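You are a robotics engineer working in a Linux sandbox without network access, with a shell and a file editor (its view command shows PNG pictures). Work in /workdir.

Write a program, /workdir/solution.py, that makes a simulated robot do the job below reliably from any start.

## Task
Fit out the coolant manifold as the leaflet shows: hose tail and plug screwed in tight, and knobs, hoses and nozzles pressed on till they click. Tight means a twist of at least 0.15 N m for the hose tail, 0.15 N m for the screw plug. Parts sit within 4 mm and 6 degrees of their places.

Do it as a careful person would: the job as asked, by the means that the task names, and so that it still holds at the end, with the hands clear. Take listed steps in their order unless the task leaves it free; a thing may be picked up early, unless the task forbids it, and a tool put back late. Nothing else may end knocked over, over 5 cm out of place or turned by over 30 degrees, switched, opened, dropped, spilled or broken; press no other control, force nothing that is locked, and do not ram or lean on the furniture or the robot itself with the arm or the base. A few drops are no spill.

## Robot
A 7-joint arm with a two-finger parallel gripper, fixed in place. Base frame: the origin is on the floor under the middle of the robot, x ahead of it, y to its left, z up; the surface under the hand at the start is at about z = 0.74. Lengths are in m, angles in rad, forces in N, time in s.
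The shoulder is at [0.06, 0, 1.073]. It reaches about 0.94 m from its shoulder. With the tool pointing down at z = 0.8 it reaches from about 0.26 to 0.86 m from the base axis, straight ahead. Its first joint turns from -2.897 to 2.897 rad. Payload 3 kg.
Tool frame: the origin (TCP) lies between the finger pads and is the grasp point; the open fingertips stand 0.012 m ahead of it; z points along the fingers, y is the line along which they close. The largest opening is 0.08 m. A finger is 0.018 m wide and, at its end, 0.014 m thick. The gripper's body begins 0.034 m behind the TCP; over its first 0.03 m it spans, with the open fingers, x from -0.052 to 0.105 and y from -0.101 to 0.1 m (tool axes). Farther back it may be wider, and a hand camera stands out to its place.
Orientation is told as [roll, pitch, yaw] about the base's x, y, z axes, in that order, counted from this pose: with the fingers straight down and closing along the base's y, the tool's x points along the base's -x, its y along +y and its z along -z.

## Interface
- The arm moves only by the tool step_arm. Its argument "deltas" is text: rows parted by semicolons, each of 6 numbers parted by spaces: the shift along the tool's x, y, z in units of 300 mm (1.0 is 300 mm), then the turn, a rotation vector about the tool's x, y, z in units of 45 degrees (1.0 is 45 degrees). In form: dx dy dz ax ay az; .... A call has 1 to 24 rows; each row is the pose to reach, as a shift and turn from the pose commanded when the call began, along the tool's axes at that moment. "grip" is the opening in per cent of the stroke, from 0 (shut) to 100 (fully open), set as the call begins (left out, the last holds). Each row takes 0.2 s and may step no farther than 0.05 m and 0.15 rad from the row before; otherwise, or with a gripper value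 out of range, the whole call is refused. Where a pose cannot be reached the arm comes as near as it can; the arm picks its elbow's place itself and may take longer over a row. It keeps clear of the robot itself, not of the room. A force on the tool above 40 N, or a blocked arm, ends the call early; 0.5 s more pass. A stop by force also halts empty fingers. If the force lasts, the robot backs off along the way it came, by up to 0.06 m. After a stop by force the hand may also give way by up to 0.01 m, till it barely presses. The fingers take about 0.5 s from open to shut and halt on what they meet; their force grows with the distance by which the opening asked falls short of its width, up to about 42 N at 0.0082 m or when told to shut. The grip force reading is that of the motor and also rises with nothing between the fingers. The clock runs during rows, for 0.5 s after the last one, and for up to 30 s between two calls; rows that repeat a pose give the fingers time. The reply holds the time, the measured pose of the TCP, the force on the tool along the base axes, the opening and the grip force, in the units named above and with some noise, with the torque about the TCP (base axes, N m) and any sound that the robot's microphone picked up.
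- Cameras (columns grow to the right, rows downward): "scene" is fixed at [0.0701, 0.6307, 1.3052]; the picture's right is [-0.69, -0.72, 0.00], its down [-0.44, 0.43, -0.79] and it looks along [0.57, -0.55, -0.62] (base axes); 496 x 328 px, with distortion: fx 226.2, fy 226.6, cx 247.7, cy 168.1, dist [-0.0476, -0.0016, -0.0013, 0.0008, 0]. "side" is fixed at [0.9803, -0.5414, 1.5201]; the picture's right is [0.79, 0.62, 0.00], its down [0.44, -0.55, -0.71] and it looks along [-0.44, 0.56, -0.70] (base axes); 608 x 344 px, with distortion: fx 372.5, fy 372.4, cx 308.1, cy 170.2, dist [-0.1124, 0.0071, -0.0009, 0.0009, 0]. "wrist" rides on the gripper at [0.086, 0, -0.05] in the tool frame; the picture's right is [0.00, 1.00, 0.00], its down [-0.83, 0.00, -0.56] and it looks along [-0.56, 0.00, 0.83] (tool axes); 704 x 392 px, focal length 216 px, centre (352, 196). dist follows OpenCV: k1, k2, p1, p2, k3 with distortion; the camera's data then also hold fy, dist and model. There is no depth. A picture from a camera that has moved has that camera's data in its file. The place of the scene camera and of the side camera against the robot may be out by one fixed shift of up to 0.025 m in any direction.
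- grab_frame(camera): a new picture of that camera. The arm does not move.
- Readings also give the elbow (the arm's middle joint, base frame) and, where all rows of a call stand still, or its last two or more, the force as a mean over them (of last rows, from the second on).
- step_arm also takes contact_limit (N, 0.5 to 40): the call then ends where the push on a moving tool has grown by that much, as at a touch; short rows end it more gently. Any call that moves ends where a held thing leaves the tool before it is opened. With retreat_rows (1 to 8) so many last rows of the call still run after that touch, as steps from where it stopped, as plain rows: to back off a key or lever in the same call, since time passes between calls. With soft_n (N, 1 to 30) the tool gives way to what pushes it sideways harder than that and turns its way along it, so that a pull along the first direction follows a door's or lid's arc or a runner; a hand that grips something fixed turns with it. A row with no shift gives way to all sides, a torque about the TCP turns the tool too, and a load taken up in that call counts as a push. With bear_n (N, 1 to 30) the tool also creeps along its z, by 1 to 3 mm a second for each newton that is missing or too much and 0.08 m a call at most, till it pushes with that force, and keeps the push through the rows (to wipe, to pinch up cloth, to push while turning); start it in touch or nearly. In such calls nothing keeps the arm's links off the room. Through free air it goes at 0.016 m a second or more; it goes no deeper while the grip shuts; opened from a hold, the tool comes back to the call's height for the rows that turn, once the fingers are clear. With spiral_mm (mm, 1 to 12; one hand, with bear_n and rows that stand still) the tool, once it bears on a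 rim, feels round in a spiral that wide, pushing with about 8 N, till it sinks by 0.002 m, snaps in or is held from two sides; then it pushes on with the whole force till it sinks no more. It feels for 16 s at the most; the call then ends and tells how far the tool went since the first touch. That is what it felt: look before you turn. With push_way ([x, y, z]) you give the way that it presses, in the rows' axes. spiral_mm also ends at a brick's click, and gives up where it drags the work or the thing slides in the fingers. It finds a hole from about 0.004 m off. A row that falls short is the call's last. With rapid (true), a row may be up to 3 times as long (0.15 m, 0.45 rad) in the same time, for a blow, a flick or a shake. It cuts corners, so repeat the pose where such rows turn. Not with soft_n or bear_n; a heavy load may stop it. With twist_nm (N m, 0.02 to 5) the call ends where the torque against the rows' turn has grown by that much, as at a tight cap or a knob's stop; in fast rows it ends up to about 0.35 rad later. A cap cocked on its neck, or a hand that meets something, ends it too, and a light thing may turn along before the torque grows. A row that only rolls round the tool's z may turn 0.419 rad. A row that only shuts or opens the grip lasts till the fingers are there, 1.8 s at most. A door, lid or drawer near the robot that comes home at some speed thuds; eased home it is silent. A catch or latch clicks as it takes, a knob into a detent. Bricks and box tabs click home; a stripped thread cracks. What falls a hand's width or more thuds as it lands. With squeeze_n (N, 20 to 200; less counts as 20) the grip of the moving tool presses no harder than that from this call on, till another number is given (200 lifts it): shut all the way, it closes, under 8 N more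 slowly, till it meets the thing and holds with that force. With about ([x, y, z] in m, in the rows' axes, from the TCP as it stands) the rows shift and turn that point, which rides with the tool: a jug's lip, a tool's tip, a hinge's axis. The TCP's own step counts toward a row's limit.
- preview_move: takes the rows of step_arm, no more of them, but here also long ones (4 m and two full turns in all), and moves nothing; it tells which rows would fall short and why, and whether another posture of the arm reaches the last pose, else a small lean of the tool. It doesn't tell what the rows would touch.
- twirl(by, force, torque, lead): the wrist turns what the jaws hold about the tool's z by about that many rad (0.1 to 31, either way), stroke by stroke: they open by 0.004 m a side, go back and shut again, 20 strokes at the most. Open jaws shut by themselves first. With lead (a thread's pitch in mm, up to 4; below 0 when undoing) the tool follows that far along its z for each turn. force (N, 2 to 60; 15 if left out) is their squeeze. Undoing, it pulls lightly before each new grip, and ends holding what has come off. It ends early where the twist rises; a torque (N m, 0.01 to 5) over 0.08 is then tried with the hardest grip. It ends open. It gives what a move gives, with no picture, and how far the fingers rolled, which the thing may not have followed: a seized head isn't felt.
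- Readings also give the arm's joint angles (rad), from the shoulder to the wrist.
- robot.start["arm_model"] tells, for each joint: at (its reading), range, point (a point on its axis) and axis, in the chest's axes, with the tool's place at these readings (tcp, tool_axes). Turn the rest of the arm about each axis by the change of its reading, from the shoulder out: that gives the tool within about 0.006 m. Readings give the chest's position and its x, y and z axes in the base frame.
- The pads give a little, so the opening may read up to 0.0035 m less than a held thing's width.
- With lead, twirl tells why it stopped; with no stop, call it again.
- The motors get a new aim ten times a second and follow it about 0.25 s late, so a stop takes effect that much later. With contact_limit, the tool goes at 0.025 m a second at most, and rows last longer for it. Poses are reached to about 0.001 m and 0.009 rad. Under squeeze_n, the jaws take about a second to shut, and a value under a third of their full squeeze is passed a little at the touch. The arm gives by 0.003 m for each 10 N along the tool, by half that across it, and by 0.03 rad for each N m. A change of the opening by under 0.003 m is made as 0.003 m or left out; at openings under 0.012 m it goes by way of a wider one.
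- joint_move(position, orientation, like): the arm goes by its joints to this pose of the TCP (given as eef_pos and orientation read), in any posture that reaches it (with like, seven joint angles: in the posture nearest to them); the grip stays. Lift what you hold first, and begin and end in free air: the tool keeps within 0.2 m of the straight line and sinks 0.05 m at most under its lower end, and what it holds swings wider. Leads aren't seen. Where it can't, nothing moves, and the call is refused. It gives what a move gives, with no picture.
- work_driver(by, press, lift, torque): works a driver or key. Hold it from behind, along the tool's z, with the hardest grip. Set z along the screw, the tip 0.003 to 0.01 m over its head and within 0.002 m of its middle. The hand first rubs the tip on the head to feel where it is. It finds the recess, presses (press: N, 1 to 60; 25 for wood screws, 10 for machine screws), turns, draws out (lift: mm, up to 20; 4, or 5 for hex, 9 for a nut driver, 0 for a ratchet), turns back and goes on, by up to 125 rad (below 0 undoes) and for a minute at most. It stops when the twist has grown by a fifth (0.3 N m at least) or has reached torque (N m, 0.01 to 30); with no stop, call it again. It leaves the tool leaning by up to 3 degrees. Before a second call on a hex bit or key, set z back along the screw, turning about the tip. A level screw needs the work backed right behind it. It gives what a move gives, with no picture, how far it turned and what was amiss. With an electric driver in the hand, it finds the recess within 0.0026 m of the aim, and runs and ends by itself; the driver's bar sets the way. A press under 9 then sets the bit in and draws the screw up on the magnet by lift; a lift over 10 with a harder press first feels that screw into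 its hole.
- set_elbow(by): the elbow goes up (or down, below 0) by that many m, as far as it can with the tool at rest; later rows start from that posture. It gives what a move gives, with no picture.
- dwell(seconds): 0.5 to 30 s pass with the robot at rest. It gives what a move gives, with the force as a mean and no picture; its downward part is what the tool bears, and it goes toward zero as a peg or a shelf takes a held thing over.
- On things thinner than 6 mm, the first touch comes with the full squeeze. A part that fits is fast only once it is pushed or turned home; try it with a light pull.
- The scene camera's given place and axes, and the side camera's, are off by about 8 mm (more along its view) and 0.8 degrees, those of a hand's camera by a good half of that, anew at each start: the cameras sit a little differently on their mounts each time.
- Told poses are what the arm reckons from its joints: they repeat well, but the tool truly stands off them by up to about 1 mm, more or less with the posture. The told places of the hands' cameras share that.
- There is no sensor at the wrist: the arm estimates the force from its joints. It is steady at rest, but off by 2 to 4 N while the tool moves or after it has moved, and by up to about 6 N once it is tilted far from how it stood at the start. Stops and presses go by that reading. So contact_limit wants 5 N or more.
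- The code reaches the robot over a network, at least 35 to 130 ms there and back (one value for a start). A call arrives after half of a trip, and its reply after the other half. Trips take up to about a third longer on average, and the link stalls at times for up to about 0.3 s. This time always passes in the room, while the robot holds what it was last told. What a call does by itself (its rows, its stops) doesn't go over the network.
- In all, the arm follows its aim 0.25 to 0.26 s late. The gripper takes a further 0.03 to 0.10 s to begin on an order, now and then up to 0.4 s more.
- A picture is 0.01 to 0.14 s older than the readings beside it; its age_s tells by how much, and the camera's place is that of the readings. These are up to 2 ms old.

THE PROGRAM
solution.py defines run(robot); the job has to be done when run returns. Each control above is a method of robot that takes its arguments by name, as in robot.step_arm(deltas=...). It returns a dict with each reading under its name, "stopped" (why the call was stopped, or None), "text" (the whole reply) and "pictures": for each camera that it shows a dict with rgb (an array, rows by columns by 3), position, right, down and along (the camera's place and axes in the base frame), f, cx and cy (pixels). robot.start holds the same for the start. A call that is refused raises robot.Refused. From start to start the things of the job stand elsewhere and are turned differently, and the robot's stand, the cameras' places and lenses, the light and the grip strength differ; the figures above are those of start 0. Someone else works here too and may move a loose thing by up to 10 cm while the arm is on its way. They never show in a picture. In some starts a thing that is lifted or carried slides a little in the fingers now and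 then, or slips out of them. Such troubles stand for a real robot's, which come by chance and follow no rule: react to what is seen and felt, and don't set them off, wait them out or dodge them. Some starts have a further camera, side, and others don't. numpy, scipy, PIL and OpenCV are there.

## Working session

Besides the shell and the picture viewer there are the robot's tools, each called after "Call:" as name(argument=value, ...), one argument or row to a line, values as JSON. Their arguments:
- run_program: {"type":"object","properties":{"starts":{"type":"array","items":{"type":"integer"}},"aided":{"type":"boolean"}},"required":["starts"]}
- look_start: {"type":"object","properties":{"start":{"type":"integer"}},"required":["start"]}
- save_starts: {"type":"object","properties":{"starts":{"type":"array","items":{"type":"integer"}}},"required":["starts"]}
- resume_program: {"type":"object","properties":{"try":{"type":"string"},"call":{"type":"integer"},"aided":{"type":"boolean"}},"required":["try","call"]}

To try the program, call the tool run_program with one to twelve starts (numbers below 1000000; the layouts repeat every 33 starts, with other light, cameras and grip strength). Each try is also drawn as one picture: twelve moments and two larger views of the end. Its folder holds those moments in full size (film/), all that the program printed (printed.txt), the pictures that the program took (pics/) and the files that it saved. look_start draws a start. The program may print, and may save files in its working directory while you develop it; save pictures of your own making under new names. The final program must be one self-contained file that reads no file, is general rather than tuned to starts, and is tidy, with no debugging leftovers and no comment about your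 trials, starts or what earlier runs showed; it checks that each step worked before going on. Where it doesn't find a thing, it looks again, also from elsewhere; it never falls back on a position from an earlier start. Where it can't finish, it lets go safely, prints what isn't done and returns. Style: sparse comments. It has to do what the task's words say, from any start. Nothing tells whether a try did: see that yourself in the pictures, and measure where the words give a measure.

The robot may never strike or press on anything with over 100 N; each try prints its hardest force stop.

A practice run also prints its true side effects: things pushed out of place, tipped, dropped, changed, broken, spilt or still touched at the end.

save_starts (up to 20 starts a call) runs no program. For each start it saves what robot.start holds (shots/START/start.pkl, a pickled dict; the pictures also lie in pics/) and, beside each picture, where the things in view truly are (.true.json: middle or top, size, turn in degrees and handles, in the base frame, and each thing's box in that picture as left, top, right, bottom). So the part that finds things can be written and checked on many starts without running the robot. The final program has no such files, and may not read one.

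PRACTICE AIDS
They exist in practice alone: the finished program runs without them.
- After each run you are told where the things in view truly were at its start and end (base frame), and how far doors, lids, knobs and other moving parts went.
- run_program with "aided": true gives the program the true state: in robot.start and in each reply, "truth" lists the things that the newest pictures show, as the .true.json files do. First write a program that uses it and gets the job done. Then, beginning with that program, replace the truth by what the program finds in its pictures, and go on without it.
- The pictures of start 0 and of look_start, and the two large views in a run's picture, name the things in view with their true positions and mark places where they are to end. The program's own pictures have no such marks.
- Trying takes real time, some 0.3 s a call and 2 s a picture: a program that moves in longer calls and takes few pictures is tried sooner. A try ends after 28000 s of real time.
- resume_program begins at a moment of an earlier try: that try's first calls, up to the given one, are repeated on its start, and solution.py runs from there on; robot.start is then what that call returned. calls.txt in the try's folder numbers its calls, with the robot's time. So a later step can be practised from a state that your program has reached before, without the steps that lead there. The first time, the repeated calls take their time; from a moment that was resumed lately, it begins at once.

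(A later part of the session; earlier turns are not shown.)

```bash
cd /workdir; ls; ls runs | tail -30; wc -l src/*.py; cat runs/015_start9/log.txt | head -150
```

```text
dev
pics
runs
shots
solution.py
src
start0
002_start1
003_start0
004_start0
005_start0
005_start5
006_start0
007_start0
008_start0
008_start13
008_start14
009_start1
010_start1
011_start0
012_start1
013_start0
013_start132
013_start165
013_start33
013_start66
013_start99
014_start0
014_start5
015_start13
015_start15
015_start4
015_start9
  140 src/a_geom.py
  123 src/b_shapes.py
  256 src/c_sight.py
  212 src/d_bench.py
  136 src/e_arm.py
  180 src/f_plan.py
  584 src/g_job.py
   11 src/z_run.py
 1642 total
[5] calib 0.99 [0.5348 0.4619 0.7705] 45.1 eye [-10.2  -2.9  -4.1] [-0.12  0.    0.44] cpu 0.3
[5] leaflet [ 0.182  -0.0133] -17.8
[23] calib 0.96 [0.5342 0.4634 0.7671] 44.88 eye [-7.9 -5.9 -0.7] [-0.39 -0.14  0.67] cpu 0.4
[23] leaflet [ 0.1841 -0.0137] -17.9
[23] found 11 of 11 cpu 7.6 views 10 missing []
[42] calib 0.94 [0.5358 0.4637 0.7725] 45.0 eye [-9.1 -2.5 -4.1] [-0.49 -0.07  0.55] cpu 1.2
[42] leaflet [ 0.1841 -0.0135] -17.8
[42]    long hose at [0.3581 0.7097 0.8403] tilt 0.0 head -0 | err [ 0.1 -1.3  0.3] tilt 0 yaw -45.0
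[42]    medium hose at [0.3121 0.7556 0.8202] tilt 0.0 head -0 | err [ 0.1 -1.4  0.2] tilt 0 yaw -45.0
[42]    flat nozzle at [0.305  0.6565 0.7894] tilt 0.0 head 45 | err [-0.  -1.5  0.4] tilt 0 yaw -45.0
[42]    short hose at [0.4036 0.6633 0.801 ] tilt 0.0 head -0 | err [-0.4 -1.7  1. ] tilt 0 yaw -45.0
[42]    bent nozzle at [0.2638 0.6973 0.7867] tilt 0.0 head 45 | err [-0.2 -1.7  0.7] tilt 0 yaw -45.0
[42]    round nozzle at [0.3662 0.6287 0.7879] tilt 0.0 head -0 | err [ 0.2 -1.3  0.9] tilt 0 yaw -51.0
[42]    knob at [0.7035 0.2879 0.7744] tilt 0.0 head 0 | err [-1.5 -1.1  1.4] tilt 0 yaw -51.0
[42]    plug at [0.6744 0.3922 0.7503] tilt 0.0 head -0 | err [-0.6 -1.8  1.3] tilt 0 yaw -54.0
[42]    hose tail at [0.5124 0.4015 0.7514] tilt 99.9 head 119 | err [-0.6 -1.5  0.4] tilt 102 yaw -151.0
[42]    knob at [0.7434 0.2223 0.7734] tilt 0.0 head 0 | err [-1.6 -0.7  0.4] tilt 0 yaw -49.0
[42]    knob at [0.7735 0.1864 0.7734] tilt 0.0 head -0 | err [-1.5 -1.6  0.4] tilt 0 yaw -45.0
[42] setup cpu 14 real 70
[46] locate hose tail at [0.5128 0.4018 0.7521] tilt 100.5 head 119 | err [-0.2 -1.2  1.1] tilt 102 yaw -151.0 v [20, 21]
[46] pick [0.5109 0.3999 0.7571] yaw -140 pitch 10 roll 0 w 48.0 open 61.0 foot [-1.9 21.9  0.5] axis [  9.2 -74.5] merit 28 rough
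[64]   inhand v23 [102 209] foot [-2.1 21.8  1.2] axis [  9.2 -74.5] gap 45.8  err [-0.3 -0.6  0.6] tilt 102 yaw -152.0
[64] put_down pitch 10.0
[69]   inhand v24 [120 208] foot [-2.1 21.7  1.2] axis [  9.2 -74.5] gap 45.8  err [-0.1 -1.5  1.5] tilt 102 yaw 64.0
[78]   feel 4.5 n=8 0.1,0.2,0.2:1,0,-1 0.0,-0.2,-2.3:0,1,-1 0.2,-0.1,-4.6:0,0,-1
[83]   feel 4.5 n=5 0.2,-0.1,3.9:1,1,-0 0.2,0.0,3.9:0,0,3 0.3,0.4,3.9:-0,-1,8
[86]   released hose tail at [0.3591 0.358  0.7534] tilt 102.0 head -27 | err [  0.1  -1.  -23.6] tilt 102 yaw 64.0 cpu 5
[91] locate hose tail at [0.3592 0.3579 0.752 ] tilt 100.6 head -27 | err [-0.8 -1.1  1. ] tilt 102 yaw 64.0 v [25, 26]
[91] pick [0.3708 0.352  0.758 ] yaw 153 pitch -26 roll -0 w 12.0 open 25.0 foot [-31.4  -0.   16.9] axis [75.  0.] merit 149 
[107]   inhand v28 [31 48] foot [-31.2   0.   17.1] axis [75.  0.] gap 11.8  err [ 0.5 -1.2  0.3] tilt 102 yaw 63.0
[107] put_down pitch 65.0
[109]   inhand v29 [27 70] foot [-30.4   0.   18.5] axis [72.9  0. ] gap 11.8  err [ 0.6 -1.4  1.5] tilt 12 yaw 9.0
[117]   feel 4.5 n=7 0.4,0.6,2.4:0,0,-0 -0.6,-0.6,0.7:1,-0,-1 0.2,0.2,-2.5:0,-0,-2
[122]   feel 4.5 n=5 0.1,-0.1,7.2:1,-0,-2 0.2,0.0,7.0:1,-1,2 0.2,0.1,7.0:1,-1,5
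[125]   released hose tail at [0.3945 0.3224 0.7635] tilt 0.0 head -80 | err [  0.5  -0.6 -24.5] tilt 12 yaw 9.0 cpu 0
[130] locate hose tail at [0.3929 0.3274 0.764 ] tilt 0.0 head -80 | err [-1.1 -1.6  1. ] tilt 0 yaw 9.0 v [30, 31]
[130] pick [0.3929 0.3274 0.7615] yaw -50 pitch 0 roll 0 w 28.8 open 41.8 foot [-0.   0.  20.5] axis [-0.  0.] merit 32 
[143]   inhand v33 [ 82 169] foot [-0.5 -0.1 21.1] axis [-0.  0.] gap 24.2  err [ 0.1 -1.   0.6] tilt 0 yaw 10.0
[148]   inhand v34 [ 88 170] foot [ 0.  -0.1 20.6] axis [-0. -0.] gap 24.2  err [ 0.6 -1.1  0.3] tilt 0 yaw -165.0
[160]   feel 3.5 n=6 0.5,0.3,6.0:1,1,0 0.5,0.3,6.0:3,3,1 0.6,0.3,6.0:-0,-1,4
[163]    ~ step_arm t 314.1 None stopped in row 4: it sank and bears again, or is held from two sides; the commanded pose is now the measured one
[163]   spiral [0.457  0.5431 0.7931] [0.0, 0.0, 0.0]
[164]   twirl [0.4569 0.5433 0.7921] yaw 101 pitch -1 roll -0 rolled 10.001 strokes 5 T [ 0.01 -0.11 -0.1 ]
[165]   twirl [0.4567 0.5428 0.7908] yaw 68 pitch -1 roll 1 rolled 10.001 strokes 5 T [-0.29 -0.2   0.12]
[166]    ~ twirl t 421.1 None the twist at the wrist rose to the torque asked for
[166]   twirl [0.4573 0.5432 0.7902] yaw 11 pitch 1 roll 1 rolled 4.747 strokes 4 T [-0.21 -0.04  0.24]
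[167]    ~ twirl t 433.4 None the twist at the wrist rose to the torque asked for
[167]   twirl [0.4578 0.5433 0.7904] yaw 12 pitch 0 roll 1 rolled 0.017 strokes 2 T [-0.1  -0.17  0.15]
[173] sits True 0.88 off [ 0.5 -0.4  0. ] hose tail at [0.4566 0.5433 0.7896] tilt 1.6 head 104 | err [-0.4 -0.7  0.6] tilt 0 yaw -166.0
[173]  hose tail fitted
[177] locate plug at [0.6747 0.3925 0.7494] tilt 0.0 head 0 | err [-0.3 -1.5  0.4] tilt 0 yaw -54.0 v [37, 38]
[177] pick [0.6747 0.3925 0.7609] yaw 30 pitch -0 roll 0 w 25.8 open 38.8 foot [-0.   0.  20.5] axis [-0.  0.] merit 30 
[194]   inhand v40 [ 70 104] foot [-0.2 -0.1 20.8] axis [-0.  0.] gap 24.7  err [ 0.1 -0.5  0.1] tilt 0 yaw -53.0
[198]   inhand v41 [ 84 104] foot [-0.6 -0.  21.1] axis [-0.  0.] gap 24.7  err [-1.2 -0.3 -0.1] tilt 1 yaw 37.0
[210]   feel 3.5 n=7 -0.5,0.8,5.3:0,3,2 -0.4,0.8,5.3:-0,1,3 -0.4,0.8,5.3:-3,-0,6
[212]    ~ step_arm t 513.4 None stopped in row 4: it sank and bears again, or is held from two sides; the commanded pose is now the measured one
[212]   spiral [0.6149 0.3848 0.7926] [0.0, 0.0, -0.0004]
[213]   twirl [0.6149 0.3852 0.7913] yaw 87 pitch 0 roll 1 rolled 10.001 strokes 5 T [ 0.06 -0.18  0.11]
[214]   twirl [0.615  0.3846 0.79  ] yaw 53 pitch 1 roll 1 rolled 10.001 strokes 5 T [ 0.02 -0.18  0.07]
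[215]    ~ twirl t 632.0 None the twist at the wrist rose to the torque asked for
[215]   twirl [0.6153 0.385  0.7899] yaw 25 pitch 1 roll 1 rolled 6.737 strokes 5 T [-0.13 -0.24 -0.03]
[216]   twirl [0.6148 0.385  0.7903] yaw 1 pitch 1 roll 0 rolled 0.995 strokes 2 T [-0.03 -0.32  0.08]
[217]   twirl [0.6138 0.3854 0.7897] yaw -32 pitch 1 roll 0 rolled 10.001 strokes 5 T [-0.03 -0.17  0.03]
[218]    ~ twirl t 711.2 None the twist at the wrist rose to the torque asked for
[218]   twirl [0.6149 0.3864 0.7903] yaw -88 pitch 1 roll -1 rolled 0.768 strokes 2 T [ 0.   -0.14  0.09]
[219]   twirl [0.6149 0.3864 0.7906] yaw -84 pitch 1 roll -1 rolled 0.995 strokes 1 T [-0.11  0.03  0.05]
[220]   twirl [0.6152 0.3859 0.7913] yaw 74 pitch -1 roll 1 rolled 6.423 strokes 6 T [-0.01 -0.18  0.1 ]
[226] sits True 1.00 off [ 0.2  0.3 -0.3] plug at [0.6149 0.385  0.7752] tilt 0.7 head 90 | err [-0.1 -1.   0.2] tilt 0 yaw 41.0
[226] !! the plug is not home
[226] RECOVER [0.615  0.3844 0.8596] yaw 165 pitch -0 roll 0 gap 79.4 stale False
[231] locate plug at [0.615  0.3849 0.7752] tilt 0.0 head 90 | err [-0.  -1.1  0.2] tilt 0 yaw 41.0 v [44, 45]
[231] pick [0.615  0.3849 0.7867] yaw -45 pitch -0 roll -0 w 25.8 open 38.8 foot [ 0.  -0.  20.5] axis [ 0. -0.] merit 29 
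[245]   twirl [0.6145 0.3849 0.7893] yaw 151 pitch 0 roll -1 rolled -16.005 strokes 7 T [-0.06 -0.15 -0.01]
[246]   twirl [0.6147 0.3851 0.7915] yaw -109 pitch 1 roll -0 rolled -14.312 strokes 6 T [-0.01  0.1   0.08]
[249]   inhand v47 [ 83 105] foot [-0.5 -0.  19.8] axis [ 0. -0.] gap 24.6  err [-0.4 -1.5  0.5] tilt 0 yaw -30.0
[251]   inhand v48 [ 85 105] foot [-0.5 -0.  19.9] axis [ 0. -0.] gap 24.6  err [-0.8 -1.1  0.8] tilt 1 yaw -161.0
[263]   feel 3.5 n=6 -0.0,0.5,6.0:-0,-0,2 -0.0,0.4,6.0:1,2,2 -0.0,0.5,6.0:-1,-0,5
[266]    ~ step_arm t 997.4 None stopped in row 4: it sank and bears again, or is held from two sides; the commanded pose is now the measured one
[266]   spiral [0.6152 0.3844 0.792 ] [0.0, 0.0, -0.0001]
[267]   twirl [0.6147 0.3848 0.7906] yaw 86 pitch -0 roll -0 rolled 10.001 strokes 5 T [ 0.01 -0.26  0.17]
[268]   twirl [0.6149 0.3852 0.7887] yaw 53 pitch -1 roll 0 rolled 10.001 strokes 5 T [-0.14 -0.16  0.11]
[269]    ~ twirl t 1104.9 None the twist at the wrist rose to the torque asked for
[269]   twirl [0.615  0.3844 0.7884] yaw -62 pitch 1 roll 0 rolled 5.131 strokes 4 T [-0.27 -0.11  0.07]
[270]    ~ twirl t 1123.7 None the twist at the wrist rose to the torque asked for
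[270]   twirl [0.6154 0.3837 0.7883] yaw -66 pitch 1 roll 0 rolled 0.035 strokes 2 T [ 0.03 -0.11  0.09]
[276] sits True 1.00 off [ 0.   0.2 -0.3] plug at [0.615  0.3848 0.7752] tilt 1.2 head -105 | err [-0.  -1.2  0.2] tilt 0 yaw -163.0
[276]  plug fitted
[280] locate knob at [0.7041 0.2883 0.7735] tilt 0.0 head 0 | err [-0.9 -0.7  0.5] tilt 0 yaw -51.0 v [51, 52]
[280] pick [0.7041 0.2883 0.7795] yaw 0 pitch 0 roll -0 w 29.0 open 42.0 foot [-0.  0. 15.] axis [-0.  0.] merit 33 
[296]   inhand v54 [131 139] foot [-0.8 -0.  15.3] axis [-0.  0.] gap 28.2  err [ 0.3 -0.8  0.2] tilt 0 yaw -51.0
[300]   inhand v55 [116 139] foot [-0.8 -0.1 15.3] axis [-0.  0.] gap 28.2  err [ 0.5 -0.6  0.4] tilt 0 yaw -6.0
[321]   feel 9 n=15 0.2,0.3,1.0:0,2,4 0.2,0.2,1.0:1,1,6 0.1,0.3,0.9:-0,0,10
[323]    ~ step_arm t 1206.2 snap None
[323]   feel 35 n=2 0.3,0.6,2.8:-1,-1,14 0.5,0.2,1.9:-1,0,14
[333] sits True 0.99 off [-0.2 -0.1  0.3] knob at [0.4822 0.488  0.7898] tilt 0.2 head 45 | err [ 0.2 -1.   0.8] tilt 0 yaw -7.0
[333]  knob fitted
[337] locate knob at [0.7439 0.2221 0.7732] tilt 0.0 head -0 | err [-1.1 -0.9  0.2] tilt 0 yaw -49.0 v [58, 59]
[337] pick [0.7439 0.2221 0.7792] yaw -0 pitch 0 roll 0 w 29.0 open 42.0 foot [-0.  0. 15.] axis [-0.  0.] merit 32 
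[351]   inhand v61 [123 140] foot [-0.9  0.  15. ] axis [-0. -0.] gap 28.1  err [-0.1 -0.8 -0.1] tilt 0 yaw -49.0
[353]   inhand v62 [115 140] foot [-0.6 -0.  14.9] axis [-0.  0.] gap 28.1  err [ 0.3 -0.3  0.8] tilt 0 yaw -5.0
[373]   feel 9 n=14 0.4,0.4,1.0:-1,-0,5 0.3,0.3,1.0:-0,1,8 0.4,0.4,0.9:-1,-0,12
[378]    ~ step_arm t 1290.6 snap None
[378]   feel 35 n=5 0.5,0.6,2.8:-2,-1,21 0.5,0.6,2.8:-3,-2,23 0.2,0.6,2.0:-1,-0,23
[387] sits True 0.99 off [-0.2  0.1  0.5] knob at [0.5211 0.4492 0.7901] tilt 0.2 head 45 | err [ 0.1 -0.8  1.1] tilt 0 yaw -5.0
[387]  knob fitted
[391] locate knob at [0.7738 0.1866 0.7734] tilt 0.0 head -0 | err [-1.2 -1.4  0.4] tilt 0 yaw -45.0 v [65, 66]
[391] pick [0.7738 0.1866 0.7794] yaw -75 pitch -0 roll 0 w 29.0 open 42.0 foot [ 0.  0. 15.] axis [0. 0.] merit 31 
[407]   inhand v68 [125 139] foot [-0.6 -0.1 15.3] axis [-0.  0.] gap 28.1  err [-0.6 -1.1  0.5] tilt 0 yaw -45.0
[410]   inhand v69 [118 139] foot [-0.6 -0.1 15.4] axis [-0.  0.] gap 28.1  err [-0.2 -0.4  0.5] tilt 1 yaw 105.0
[426]   feel 9 n=14 -0.1,1.0,1.0:-3,1,5 -0.1,1.0,1.0:-2,0,7 -0.1,1.0,0.9:-2,2,10
[431]    ~ step_arm t 1376.1 snap None
[431]   feel 35 n=5 -0.1,1.0,2.7:-1,-0,18 -0.1,1.0,2.6:-2,-1,20 -0.2,0.9,2.0:-2,1,22
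[441] sits True 0.98 off [-0.2  0.3  0.3] knob at [0.5598 0.4103 0.7898] tilt 0.3 head 150 | err [-0.2 -0.7  0.8] tilt 0 yaw 106.0
[441]  knob fitted
[445] locate short hose at [0.4038 0.664  0.8002] tilt 0.0 head -0 | err [-0.2 -1.   0.2] tilt 0 yaw -45.0 v [72, 73]
[445] pick [0.4038 0.664  0.8122] yaw 135 pitch -12 roll 0 w 23.8 open 36.8 foot [10. -0. 47.] axis [-12.   0.] merit 25 
[461]   inhand v75 [164 257] foot [10.2  0.1 47.1] axis [-12.   0.] gap 22.4  err [ 0.2 -1.4  0.4] tilt 0 yaw -45.0
[465]   inhand v76 [206 253] foot [ 9.3  0.1 48.3] axis [-10.7  -0.2] gap 22.4  err [-0.4 -0.6  0.2] tilt 0 yaw -135.0
[487]   feel 9 n=16 -0.1,0.1,0.4:-1,-0,5 0.1,0.3,0.3:-1,-1,6 0.2,0.4,0.3:-2,-0,9
[492]    ~ step_arm t 1473.9 snap None
[492]   feel 35 n=5 0.4,0.6,2.2:-2,-2,18 0.5,0.6,2.1:-1,-1,20 0.2,0.4,1.2:-1,-2,21
[502] sits True 0.89 off [-0.3 -0.2  0.3] short hose at [0.5112 0.5169 0.8168] tilt 0.1 head -90 | err [ 0.2 -1.1  0.8] tilt 0 yaw -135.0
[502]  short hose fitted
[507] locate medium hose at [0.3119 0.7557 0.8202] tilt 0.0 head 0 | err [-0.1 -1.3  0.2] tilt 0 yaw -45.0 v [79, 80]
[507] pick [0.3119 0.7557 0.8522] yaw 105 pitch 0 roll -0 w 23.8 open 36.8 foot [-0. -0. 88.] axis [-0. -0.] merit 34 
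[523]   inhand v82 [197 282] foot [ 0.2  0.3 87.6] axis [ 0. -0.] gap 22.2  err [ 0.4 -0.8  0.9] tilt 0 yaw -45.0
[527]   inhand v83 [210 281] foot [ 0.5  0.2 87.6] axis [-0. -0.] gap 22.1  err [ 0.  -1.3  0.5] tilt 1 yaw -104.0
[548]   feel 9 n=15 0.1,-0.1,1.3:0,-1,5 0.1,0.1,1.2:-1,-2,9 0.4,0.3,1.2:-1,-1,12
[553]    ~ step_arm t 1573.7 snap None
[553]   feel 35 n=5 0.7,0.9,3.1:0,0,20 0.8,0.6,3.1:1,1,22 0.2,0.8,2.1:-1,0,23
[565] sits True 0.94 off [-0.4 -0.3 -0.6] medium hose at [0.5502 0.4781 0.8359] tilt 0.4 head -60 | err [ 0.2 -0.9 -0.1] tilt 0 yaw -102.0
[565]  medium hose fitted
[569] locate long hose at [0.358  0.7096 0.8408] tilt 0.0 head -0 | err [-0.  -1.4  0.8] tilt 0 yaw -45.0 v [86, 87]
[569] pick [0.358  0.7096 0.8928] yaw -0 pitch 0 roll -0 w 23.8 open 36.8 foot [ -0.   0. 128.] axis [-0.  0.] merit 34 
[585]   inhand v89 [251 304] foot [  0.1   0.7 128. ] axis [ 0.4 -0.4] gap 22.4  err [-0.8 -1.6  1.1] tilt 0 yaw -45.0
[589]   inhand v90 [247 304] foot [  0.3   0.6 127.9] axis [ 0.4 -0.4] gap 22.4  err [-0.9 -1.7  0.6] tilt 0 yaw 0.0
[610]   feel 9 n=15 -0.0,-0.2,1.6:-1,-0,6 0.6,0.0,1.5:-2,-1,9 1.0,0.4,1.4:-3,-1,11
[614]    ~ step_arm t 1671.9 snap None
[614]   feel 35 n=4 1.4,0.6,3.4:-2,-1,16 1.5,1.0,3.3:-2,-1,17 1.0,0.7,2.5:-2,-2,19
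[625] sits True 0.91 off [-0.1  0.   0.2] long hose at [0.5892 0.4395 0.8567] tilt 0.2 head 45 | err [ 0.2 -0.5  0.7] tilt 0 yaw 0.0
[625]  long hose fitted
[629] locate round nozzle at [0.366  0.629  0.7872] tilt 0.0 head -0 | err [ 0.  -1.   0.2] tilt 0 yaw -51.0 v [93, 94]
[629] pick [0.366  0.629  0.7797] yaw 15 pitch -0 roll 0 w 23.4 open 36.4 foot [-0.  0. 15.] axis [-0.  0.] merit 30 
[642]   inhand v96 [171 176] foot [ 0.2 -0.1 14.1] axis [0. 0.] gap 22.9  err [-0.4 -1.8  1.4] tilt 0 yaw -51.0
[645]   inhand v97 [174 177] foot [ 0.3 -0.1 14.2] axis [0. 0.] gap 22.9  err [ 0.2 -1.5  1.3] tilt 1 yaw 39.0
[660]   feel 9 n=9 0.1,-0.1,8.4:2,-1,6 0.3,-0.1,7.6:1,-2,8 0.3,-0.2,6.1:-0,-3,10
[667]    ~ step_arm t 1756.6 snap None
[667]   feel 35 n=7 0.5,-0.2,6.9:-1,-2,21 0.5,-0.2,6.5:-2,-3,23 0.3,-0.2,1.9:1,-1,19
[677] sits True 0.88 off [ 0.  -0.2 -0. ] round nozzle at [0.5115 0.5169 0.8633] tilt 0.4 head 90 | err [ 0.5 -1.1  0.3] tilt 0 yaw 39.0
[677]  round nozzle fitted
```

```bash
cd /workdir; cat src/a_geom.py src/b_shapes.py src/c_sight.py
```

```text
"""Fits out the coolant manifold: hose tail, plug, three knobs, three hoses, three nozzles.

Poses are 4x4 matrices in the base frame, in metres; drawings of things are in millimetres.
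The manifold's frame lies on its top, with x toward the balls and y toward the IN hole.
"""
from collections import namedtuple
from functools import lru_cache
from itertools import combinations, product

import cv2
import numpy as np
from scipy.spatial import ConvexHull, cKDTree
from scipy.spatial.transform import Rotation

MM = 1e-3
DEG = np.pi / 180
X, Y, Z = np.eye(3)
DOWN = np.diag([-1., 1., -1.])


class Trouble(Exception):
    """A step did not work."""


# ---------------------------------------------------------------- geometry

def turn(vector):
    return Rotation.from_rotvec(vector).as_matrix()


def turn_of(R):
    return Rotation.from_matrix(R).as_rotvec()


def pose(p=(0, 0, 0), R=np.eye(3)):
    T = np.eye(4)
    T[:3, :3], T[:3, 3] = R, p
    return T


def inv(T):
    return np.linalg.inv(T)


def apply(T, points):
    return points @ np.swapaxes(T[..., :3, :3], -1, -2) + T[..., None, :3, 3]


def shifted(T, by):
    T = T.copy()
    T[..., :3, 3] += by
    return T


def norm(v):
    return np.linalg.norm(v, axis=-1)


def tilt_of(T):
    return np.arccos(np.clip(T[2, 2], -1, 1))


def heading(v):
    return np.arctan2(v[1], v[0])


def wrap(angle):
    return (angle + np.pi) % (2 * np.pi) - np.pi


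def swing(a, b):
    """The shortest turn from unit vector a to b, as a rotation vector."""
    axis = np.cross(a, b)
    return axis / (norm(axis) + 1e-12) * np.arctan2(norm(axis), a @ b)


def facing(yaw, pitch=0.):
    """Hand orientation; a positive pitch lifts the camera."""
    return turn(Z * yaw) @ turn(Y * pitch) @ DOWN


class Boxes:
    """Oriented boxes, each given as (frame, low corner, high corner)."""

    def __init__(self, items):
        signs = np.array(list(product((-1, 1), repeat=3)))
        self.half = np.array([np.subtract(high, low) for _, low, high in items]) * MM / 2
        frames = np.array([T @ pose(np.add(low, high) * MM / 2) for T, low, high in items])
        self.basis = np.hstack(frames[:, :3, :3])
        self.offset = np.einsum('bi,bij->bj', frames[:, :3, 3], frames[:, :3, :3]).ravel()
        self.corners = apply(frames, signs * self.half[:, None])

    def local(self, points):
        return (points @ self.basis - self.offset).reshape(*points.shape[:-1], len(self.half), 3)

    def distance(self, points):
        d = np.abs(self.local(points)) - self.half
        return norm(np.maximum(d, 0)) + np.minimum(d.max(-1), 0)

    def hide(self, eye, points):
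        start = self.local(eye)
        ray = self.local(points) - start + 1e-12
        a, b = (-self.half - start) / ray, (self.half - start) / ray
        near, far = np.minimum(a, b).max(-1), np.maximum(a, b).min(-1)
        return ((near < far) & (far > 0) & (near < 1 - 4 * MM / norm(points - eye)[:, None])).any(-1)

    def edges(self, step):
        pairs = [(i, i | bit) for i in range(8) for bit in (1, 2, 4) if not i & bit]
        return np.concatenate([np.linspace(c[i], c[j], 2 + int(norm(c[i] - c[j]) / step))
                               for c in self.corners for i, j in pairs])


CAMERA = pose((.086, 0, -.05), turn(-34.2 * DEG * Y) @ turn(90 * DEG * Z))
FINGER_BOXES = 6
FULL_GAP = .08


@lru_cache(None)
def hand_boxes(gap_mm, in_view=False):
    """The hand in the tool frame, fingers first; in_view keeps only what its camera can see."""
    here, g = pose(), gap_mm / 2
    items = []
    for side in (here, pose(R=turn(Z * np.pi))):
        items += [(side, (-9, g, -8), (9, g + 14.5, 12.5)), (side, (-10, g, -20), (10, g + 21, -8)),
                  (side, (-11, g, -36), (11, g + 27, -20))]
    items += [(here, (-22, -92, -100), (22, 92, -34)), (here, (-22, -101, -100), (22, 101, -42))]
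    if not in_view:
        items += [(here, (-32, -60, -110), (32, 60, -60)), (here, (-53, -18, -110), (0, 18, -43)),
                  (here, (0, -7, -130), (100, 7, -68)), (CAMERA, (-13, -10, -28), (13, 17, -3)),
                  (here, (-58, -58, -180), (58, 58, -100)), (here, (-80, -80, -290), (80, 80, -170))]
    return Boxes(items)


def hand(gap, in_view=False):
    return hand_boxes(int(round(gap / MM)), in_view)


def fingertips(T, gap):
    """Height of the fingers' lowest corner."""
    return apply(T, hand(gap).corners[:FINGER_BOXES].reshape(-1, 3))[:, 2].min()


# ---------------------------------------------------------------- the things

def lathe(*profile, sides=32, at=(0, 0)):
    """Corners of a convex body from (radius, height) pairs."""
    a = np.arange(sides) * 2 * np.pi / sides
    return MM * np.concatenate([np.c_[at[0] + r * np.cos(a), at[1] + r * np.sin(a), np.full(sides, z)]
                                for r, z in profile])


def ball(centre, top, at=(0, 0), radius=8.4):
    angles = np.linspace(-.6, np.arcsin((top - centre) / radius), 7)
    return lathe(*[(radius * np.cos(a), centre + radius * np.sin(a)) for a in angles], at=at)


def skin_of(pieces, spacing=5):
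    """Points about that many millimetres apart on convex pieces."""
    points = []
    for corners in pieces:
        faces = corners[ConvexHull(corners).simplices]
        points.append(np.linspace(faces, np.roll(faces, 1, 1), 9)[[0, 4, 2, 6, 1, 3, 5, 7]].reshape(-1, 3))
    points = np.concatenate(points)
    return points[np.unique(np.round(points / (spacing * MM)), axis=0, return_index=True)[1]]


class Shape:
    """A kind of part, drawn upright on its foot as convex pieces.

    hold: height of the TCP and width of the grip when it is fitted; entry: how far it sinks onto
    its seat; zones: (from, to, width) of the stretches that can be gripped; lying: tilt at rest
    on its side; repeat: the turn after which it looks the same, 0 if round.
    """

    def __init__(self, name, colour, pieces, hold, entry, zones, lying=90, repeat=0, screw=False):
        self.name, self.colour, self.pieces, self.screw = name, colour, pieces, screw
        self.hold, self.width = np.multiply(hold, MM)
        self.entry, self.zones = entry * MM, np.multiply(zones, MM)
        self.lying, self.repeat = lying * DEG, repeat * DEG
        corners = np.concatenate(pieces)
        self.hull = corners[ConvexHull(corners).vertices]
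        self.height = corners[:, 2].max()
        self.middle = (corners.min(0) + corners.max(0)) / 2
        self.skin, self.fine_skin = skin_of(pieces), skin_of(pieces, 1.5)
        self.bulk = Z * (self.zones[0, :2].mean() if self.height < .06 else self.height / 2)
        self.keyed = repeat >= 180


def hose(name, beads):
    length = 32 + 20 * beads
    bead = ((10.2, -1), (11.7, 2), (11.8, 5), (11.9, 8), (11, 11), (10.3, 15), (8, 19))
    pieces = [lathe((11.6, 0), (11.6, 12.4), (8.9, 18))]
    pieces += [lathe(*[(r, z + 20 * k) for r, z in bead]) for k in range(1, beads + 1)]
    pieces.append(ball(length - 6.6, length))
    zones = [(20 * k, 20 * k + 11, 23.8) for k in {beads, beads - 1}]
    return Shape(name, 'blue', pieces, (length - 24, 23.8), 12, zones)


def spout():
    a = np.arange(20) * np.pi / 10

    def ring(bend, on, radius=6.85):
        along, out = np.array([0, -np.sin(bend), np.cos(bend)]), np.array([0, np.cos(bend), np.sin(bend)])
        centre = np.array([0, -8.2, 27.8]) + 8.2 * out + on * along
        return MM * (centre + radius * (np.outer(np.cos(a), out) + np.outer(np.sin(a), X)))

    rings = [ring(0, -9)] + [ring(bend, 0) for bend in np.linspace(0, np.pi / 2, 4)]
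    tip = np.vstack([rings[-1], ring(np.pi / 2, 8.5), ring(np.pi / 2, 17.9, 4.3)])
    return [np.vstack(pair) for pair in zip(rings, rings[1:])] + [tip]


def fan():
    return MM * np.array([(3.3 * i, width * j, z) for i in (-1, 1) for j in (-1, 1)
                          for width, z in ((7.1, 14), (21.4, 49.5))])


TAIL = Shape('hose tail', 'brass',
             [lathe((6.8, 0), (8, 2), (8, 6)), lathe((14.4, 6), (14.4, 17.7), sides=6),
              lathe((6, 17.7), (6, 40), (5.2, 46))],
             (20.5, 28.8), 6, [(6, 17.7, 28.8), (20, 45, 12)], lying=102, repeat=60, screw=True)
PLUG = Shape('plug', 'black', [lathe((5, 0), (6, 2), (6, 6)), lathe((12.9, 6), (12.9, 18))],
             (20.5, 25.8), 6, [(6, 18, 25.8)], screw=True)
KNOB = Shape('knob', 'red', [lathe((13.6, 0), (13.6, 18)), lathe((14.5, 11), (14.5, 18))],
             (15, 29), 10, [(0, 18, 29)])
SHORT, MEDIUM, LONG = hose('short hose', 2), hose('medium hose', 4), hose('long hose', 6)
ROUND = Shape('round nozzle', 'orange', [lathe((11.7, 0), (11.7, 12.3), (4.4, 45))],
              (15, 23.4), 12, [(0, 14, 23.4)])
FLAT = Shape('flat nozzle', 'orange', [lathe((11.8, 0), (11.8, 12.4), (5, 24)), fan()],
             (38, 6.6), 12, [(0, 13, 23.6), (27, 49, 6.6)], repeat=180)
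BENT = Shape('bent nozzle', 'orange', [lathe((11.8, 0), (11.8, 12.3), (6.85, 22))] + spout(),
             (15, 23.6), 12, [(0, 13, 23.6)], repeat=360)

ROWS = (55.1, 0, -55.1)
ROW_OFF = 20.5
HOLE_OFF = 112
BALLS = [piece for y in ROWS for piece in (lathe((14.3, 0), (14.3, 7.6), sides=6, at=(ROW_OFF, y)),
                                           ball(13.4, 19.9, (ROW_OFF, y)))]
STEMS = [piece for y in ROWS for piece in (lathe((9.8, 0), (9.8, 7.7), sides=6, at=(-ROW_OFF, y)),
                                           lathe((4, 7.7), (4, 17), (2.8, 18.2), at=(-ROW_OFF, y)))]
HOLES = [lathe((8.1, -.4), at=(0, HOLE_OFF)), lathe((6.5, -.4), at=(0, -HOLE_OFF))]
TOP = [MM * np.array([(i * x, j * y, 0) for i in (-1, 1) for j in (-1, 1) for x, y in ((38, 131), (34, 135.3))])]
FITTINGS = skin_of(BALLS + STEMS)
PEGS = np.concatenate([lathe((r, -2), sides=8, at=(-26.5, side * y)) for side, r in ((1, 7.5), (-1, 3))
                       for y in (235, 300, 365)] + [lathe((7.5, -2), sides=8, at=(47.5, y)) for y in (235, 300, 365)])

TABLE = -32
BLOCKS = [((-38, -135, TABLE), (38, 135, 0)), ((-65, 202, TABLE), (87, 398, -8)),
          ((-65, -398, TABLE), (87, -202, -8))]
TABS = [((-17, -160, TABLE), (17, 160, -20)), ((-3, 180, TABLE), (25, 420, -22)),
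        ((-3, -420, TABLE), (25, -180, -22))]
BACK_WALL = .35
LEAN = pose((0, 0, 6 * MM), turn(30 * DEG * Y))
LEAFLET = [(LEAN, (0, -210, -5), (8, 210, 300)), (LEAN, (0, -120, 60), (160, 120, 300)),
           (pose(), (0, -210, 0), (193, 210, 4))]
SHEET = [apply(LEAN, MM * np.array(list(product((0, 3), (-210, 210), (0, 297)))))]

# The leaflet in its order: picture number, shape, foot of the seated part, the hose it sits on.
Step = namedtuple('Step', 'picture shape foot under')
STEPS = ([Step(2, TAIL, (0, HOLE_OFF, -6), None), Step(3, PLUG, (0, -HOLE_OFF, -6), None)]
         + [Step(4, KNOB, (-ROW_OFF, y, 8), None) for y in ROWS]
         + [Step(5, shape, (ROW_OFF, y, 8), None) for shape, y in zip((SHORT, MEDIUM, LONG), ROWS)]
         + [Step(picture, shape, (ROW_OFF, y, under.height / MM - 4), under)
            for picture, shape, under, y in zip((6, 7, 8), (ROUND, FLAT, BENT), (SHORT, MEDIUM, LONG), ROWS)])


# ---------------------------------------------------------------- pictures

TABLE_GREEN = np.array([80, 103, 85], np.float32)


def ramp(x, low, high):
    return np.clip((x - low) / (high - low), 0, 1).astype(np.float32)


def colour_map(image, name):
    r, g, b = cv2.split(cv2.GaussianBlur(image, (0, 0), .6))
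    redness, warmth = (r - g) / (r + 12), (r - b) / (r + 12)
    if name == 'red':
        return ramp(redness, .25, .5) * ramp((g - b) / (r + 12), .2, .13)
    if name == 'orange':
        return ramp(redness, .18, .38) * ramp((g - b) / (r + 12), .09, .15)
    if name == 'brass':
        return ramp(warmth, .24, .44) * ramp(redness, .42, .3)
    if name == 'blue':
        return ramp((b - g) / (b + 12), .18, .38)
    if name == 'paper':
        return ramp(np.minimum(r, b), 110, 140) * ramp((g - r) / (g + 3), .16, .1)
    greenness = (g - r) / (g + 20)
    return np.maximum(ramp(g, 42, 24), ramp(greenness, .13, .07) * ramp(g, 125, 70) * ramp(warmth, .2, .1))


class Eye:
    """The wrist camera: its place on the hand and its colour balance."""

    def __init__(self, start):
        self.mount = CAMERA.copy()
        pixels = start['pictures']['wrist']['rgb'][:240].reshape(-1, 3).astype(np.float32)
        green = pixels[(pixels[:, 1] > 1.1 * pixels[:, 0]) & (pixels[:, 1] > .98 * pixels[:, 2]) & (pixels[:, 1] > 55)]
        self.gain = TABLE_GREEN / np.median(green, 0) if len(green) > 2000 else np.ones(3, np.float32)


class View:
    """A picture of the wrist camera."""

    def __init__(self, eye, picture, position, gap):
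        self.eye, self.gap = eye, gap
        axes = Rotation.from_matrix(np.c_[picture['right'], picture['down'], picture['along']]).as_matrix()
        self.tool = pose(position, axes @ CAMERA[:3, :3].T)
        self.image = picture['rgb'].astype(np.float32) * eye.gain
        self.size = np.array(self.image.shape[1::-1])
        self.f, self.centre = picture['f'], np.array([picture['cx'], picture['cy']]) - .5
        self.maps = {}

    @property
    def camera(self):
        return self.tool @ self.eye.mount

    def colour(self, name):
        if name not in self.maps:
            self.maps[name] = colour_map(self.image, name)
        return self.maps[name]

    def project(self, points):
        camera = self.camera
        q = (points - camera[:3, 3]) @ camera[:3, :3]
        return q[..., :2] / np.maximum(q[..., 2:], 1e-3) * self.f + self.centre

    def on_level(self, pixels, z):
        camera = self.camera
        rays = np.c_[(pixels - self.centre) / self.f, np.ones(len(pixels))] @ camera[:3, :3].T
        return camera[:3, 3] + rays * (z - camera[2, 3]) / np.minimum(rays[:, 2:], -1e-3)

    def sees(self, points, solids=None):
        pixels = self.project(points)
        seen = ((pixels > 4) & (pixels < self.size - 5)).all(1)
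        seen[seen] = ~hand(self.gap, True).hide(self.eye.mount[:3, 3], apply(inv(self.tool), points[seen]))
        if solids is not None:
            seen[seen] = ~solids.hide(self.camera[:3, 3], points[seen])
        return seen

    def sample(self, name, points):
        x, y = np.moveaxis(np.clip(self.project(points) + .5, 0, self.size - 1).astype(int), -1, 0)
        return self.colour(name)[y, x]

    def blobs(self, name, z):
        _, _, stats, centres = cv2.connectedComponentsWithStats((self.colour(name) > .5).astype(np.uint8))
        return self.on_level(centres[1:][stats[1:, 4] >= 8], z)

    def outline(self, pieces, count):
        """Points on the silhouette of the first count pieces, with their normals in the picture."""
        hulls = []
        for corners in pieces:
            pixels = self.project(corners)
            order = cv2.convexHull(pixels.astype(np.float32), returnPoints=False)[:, 0]
            a, side = pixels[order], np.roll(pixels[order], -1, 0) - pixels[order]
            length = norm(side) + 1e-9
            normal = np.c_[side[:, 1], -side[:, 0]] / length[:, None]
            if np.abs(a).max() < 3000 and length.sum() > 4:
                hulls.append((corners[order], a, length, normal, (a * normal).sum(1), len(hulls) < count))
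        points, normals = [np.zeros((0, 3))], [np.zeros((0, 2))]
        for corners, a, length, normal, _, wanted in hulls:
            if not wanted:
                break
            ends = np.cumsum(length)
            along = np.arange(.75, ends[-1], 1.5)
            i = np.searchsorted(ends, along)
            point = corners[i] + (np.roll(corners, -1, 0) - corners)[i] * (1 - (ends[i] - along) / length[i])[:, None]
            pixel, keep = self.project(point), np.ones(len(i), bool)
            for _, b, _, planes, levels, _ in hulls:
                if b is not a and (b.min(0) < a.max(0) + 3).all() and (a.min(0) < b.max(0) + 3).all():
                    keep &= (pixel @ planes.T - levels).max(1) > -.01
                    keep &= ((pixel + 1.5 * normal[i]) @ planes.T - levels).max(1) > .7
            points.append(point[keep])
            normals.append(normal[i][keep])
        return np.concatenate(points), np.concatenate(normals)

    def edges(self, pixels, normals, reach, colour):
        """How far along each normal the colour ends, and how clearly."""
        steps = np.arange(-reach - 3, reach + 3.01, .5)
        lines = pixels[:, None] + steps[:, None] * normals[:, None]
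        across = .6 * np.c_[-normals[:, 1], normals[:, 0]][:, None]

        def profile(image):
            return sum(cv2.remap(image, (lines + k * across).astype(np.float32), None, cv2.INTER_LINEAR,
                                 borderMode=cv2.BORDER_REPLICATE) for k in (-1, 0, 1)) / 3

        rgb = profile(self.image)
        strength = norm(rgb[:, 4:] - rgb[:, :-4])[:, 4:-4]
        if colour:
            inside = profile(self.colour(colour)) - (rgb[..., 1] / 100 if colour == 'black' else 0)
            strength = 10 * np.sqrt(strength) * np.maximum(inside[:, 2:-10] - inside[:, 10:-2], 0)
        rows, best = np.arange(len(pixels)), strength.argmax(1)
        change = rgb[rows, best + 9] - rgb[rows, best + 3]
        change /= norm(change)[:, None] + 1e-6
        slope = np.maximum(((rgb[:, 2:] - rgb[:, :-2]) * change[:, None]).sum(2), 0) ** 2
        offset = steps[best + 6]
        for _ in range(4):
            weight = slope * np.exp(-.5 * ((steps[1:-1] - offset[:, None]) / 1.3) ** 2) + 1e-12
            offset = (weight * steps[1:-1]).sum(1) / weight.sum(1)
        return offset, strength[rows, best] > 15

    def measure(self, groups, T, reach, solids):
        """Outline points, their pixels per metre of motion, and where the picture's edges lie."""
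        found = []
        for colour, pieces, covers in groups:
            points, normals = self.outline([apply(T, corners) for corners in pieces + covers], len(pieces))
            seen = self.sees(points, solids)
            if seen.any():
                points, normals = points[seen], normals[seen]
                found.append((points, normals) + self.edges(self.project(points), normals, reach, colour))
        if not found:
            return np.zeros((0, 3)), np.zeros((0, 3)), np.zeros(0), np.zeros(0, bool)
        points, normals, offset, clear = map(np.concatenate, zip(*found))
        camera = self.camera
        q = (points - camera[:3, 3]) @ camera[:3, :3]
        gain = np.c_[normals, -(normals * q[:, :2]).sum(1) / q[:, 2]] * self.f / q[:, 2:]
        return points, gain @ camera[:3, :3].T, offset, clear

    def cover(self, shape, T):
        """Area of the shape's silhouette that has its colour, less the area that has not."""
        pixels = [self.project(apply(T, corners)) for corners in shape.pieces]
        low = np.clip(np.concatenate(pixels).min(0), 0, self.size - 1).astype(int)
        high = np.clip(np.concatenate(pixels).max(0), 0, self.size - 1).astype(int) + 1
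        mask = np.zeros((high - low)[::-1], np.uint8)
        for corners in pixels:
            cv2.fillConvexPoly(mask, cv2.convexHull(np.round(np.clip(corners - low, -999, 999)).astype(np.int32)), 1)
        inside = self.colour(shape.colour)[low[1]:high[1], low[0]:high[0]][mask > 0]
        return (2 * inside - 1).sum() * (norm(T[:3, 3] - self.camera[:3, 3]) / self.f) ** 2


def fit(groups, T, views, reaches, spread, solids=None, axes=np.eye(3), pivot=np.zeros(3), eye=None):
    """Moves T (and the camera's mount, if eye is given) till the outlines lie on the pictures' edges.

    spread: how far T may be expected to shift along and turn about each of the axes.
    """
    stiffness = np.diag(4 / np.square(list(spread) + ([.01] * 3 + [.01] * 3 if eye else [])))
    moved = np.zeros(len(stiffness))
    for reach in reaches:
        centre = apply(T, pivot)[0]
        rows, offsets = [], []
        for view in views:
            points, gain, offset, clear = view.measure(groups, T, reach, solids)
            row = [gain @ axes, np.cross(points - centre, gain) @ axes]
            if eye:
                camera = view.camera
                row += [-gain @ camera[:3, :3], -np.cross(points - camera[:3, 3], gain) @ camera[:3, :3]]
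            rows.append(np.hstack(row)[clear])
            offsets.append(offset[clear])
        J, offset = np.concatenate(rows), np.concatenate(offsets)
        step = np.zeros(len(moved))
        for scale in max(.4, reach / 4) * np.array([3, 2, 1.4, 1, 1, 1]):
            weighted = J.T / (1 + ((J @ step - offset) / scale) ** 2) ** 2
            step = np.linalg.solve(weighted @ J + stiffness, weighted @ offset - stiffness @ moved)
        moved += step
        R = turn(axes @ step[3:6])
        T = pose(centre + axes @ step[:3] - R @ centre, R) @ T
        if eye:
            eye.mount = eye.mount @ pose(step[6:9], turn(step[9:]))
    return T


def agreement(groups, T, views, solids=None):
    """Per view: the number of outline points that lie on an edge, and the number in sight."""
    measured = [view.measure(groups, T, 2, solids) for view in views]
    return np.array([((clear & (np.abs(offset) < 1.1)).sum(), len(clear)) for _, _, offset, clear in measured])


def share(counts):
    hits, total = np.reshape(counts, (-1, 2)).sum(0)
    return hits / max(total, 25)


def group(shape):
    return [(shape.colour, shape.pieces, [])]


FITTING_GROUPS = [('orange', BALLS, STEMS), ('brass', STEMS, BALLS)]
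MANIFOLD_GROUPS = FITTING_GROUPS + [(None, HOLES, BALLS + STEMS), (None, TOP, BALLS + STEMS)]


def spot_manifold(view, table):
    """A row of three orange balls beside a row of three brass stems."""
    level = table - TABLE * MM
    balls, stems = view.blobs('orange', level + .009), view.blobs('brass', level + .008)
    best, least = None, .012
    if len(balls) < 3 or len(stems) < 2:
        return None
    for a, b in combinations(balls, 2):
        if abs(norm(a - b) - 2 * ROWS[0] * MM) < .016:
            for y in ((a - b) / norm(a - b), (b - a) / norm(a - b)):
                x = np.cross(y, Z)
                T = pose((a + b) / 2 - ROW_OFF * MM * x - .009 * Z, np.c_[x, y, Z])
                wanted = apply(T, MM * np.array([(-ROW_OFF, row, 8) for row in ROWS]))
                error = np.sort(norm(wanted[:, None] - stems).min(1))[1] + norm(balls - (a + b) / 2).min()
                if error < least and x @ T[:3, 3] > 0:
                    best, least = T, error
    return best


def spot_leaflet(views, manifold):
    """The middle of the leaflet's foot, with x pointing behind it, and how well it shows."""
    slope = LEAN[:3, 2]
    rim = apply(LEAN, np.r_[np.outer(np.linspace(-.2, .2, 21), Y),
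                            [(0, side * .21, up) for side in (-1, 1) for up in np.linspace(.01, .13, 7)]])
    outward = np.r_[[-X] * 21, [-Y] * 7, [Y] * 7]
    inward = np.r_[[slope] * 21, [Y] * 7, [-Y] * 7]
    centre, span, step = np.array([(.21, 0, 0), (.16, .26, 32 * DEG), (.01, .02, 4 * DEG)])
    for margin in (.012, .006, .003):
        grid = np.stack(np.meshgrid(*[np.arange(-a, a + b / 2, b) for a, b in zip(span, step)]), -1).reshape(-1, 3)
        grid += centre
        frames = np.tile(pose(), (len(grid), 1, 1))
        frames[:, :3, :3], frames[:, :3, 3] = turn(np.outer(grid[:, 2], Z)), np.c_[grid[:, :2], grid[:, 0] * 0 + TABLE * MM]
        inside, outside = (apply(manifold @ frames, rim + margin * way) for way in (inward, outward))
        score = sum(np.clip(view.sample('paper', inside) - view.sample('paper', outside), -.3, 1).mean(1)
                    for view in views) / len(views)
        centre, span, step = grid[score.argmax()], step * 1.5, step / 3
    blocks = Boxes([(manifold, *box) for box in BLOCKS])
    spread = [.004, .004, 1e-5, 1e-5, 1e-5, .02]
    return fit([('paper', SHEET, [])], manifold @ frames[score.argmax()], views, (6, 4, 3, 2), spread, blocks), score.max()
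```

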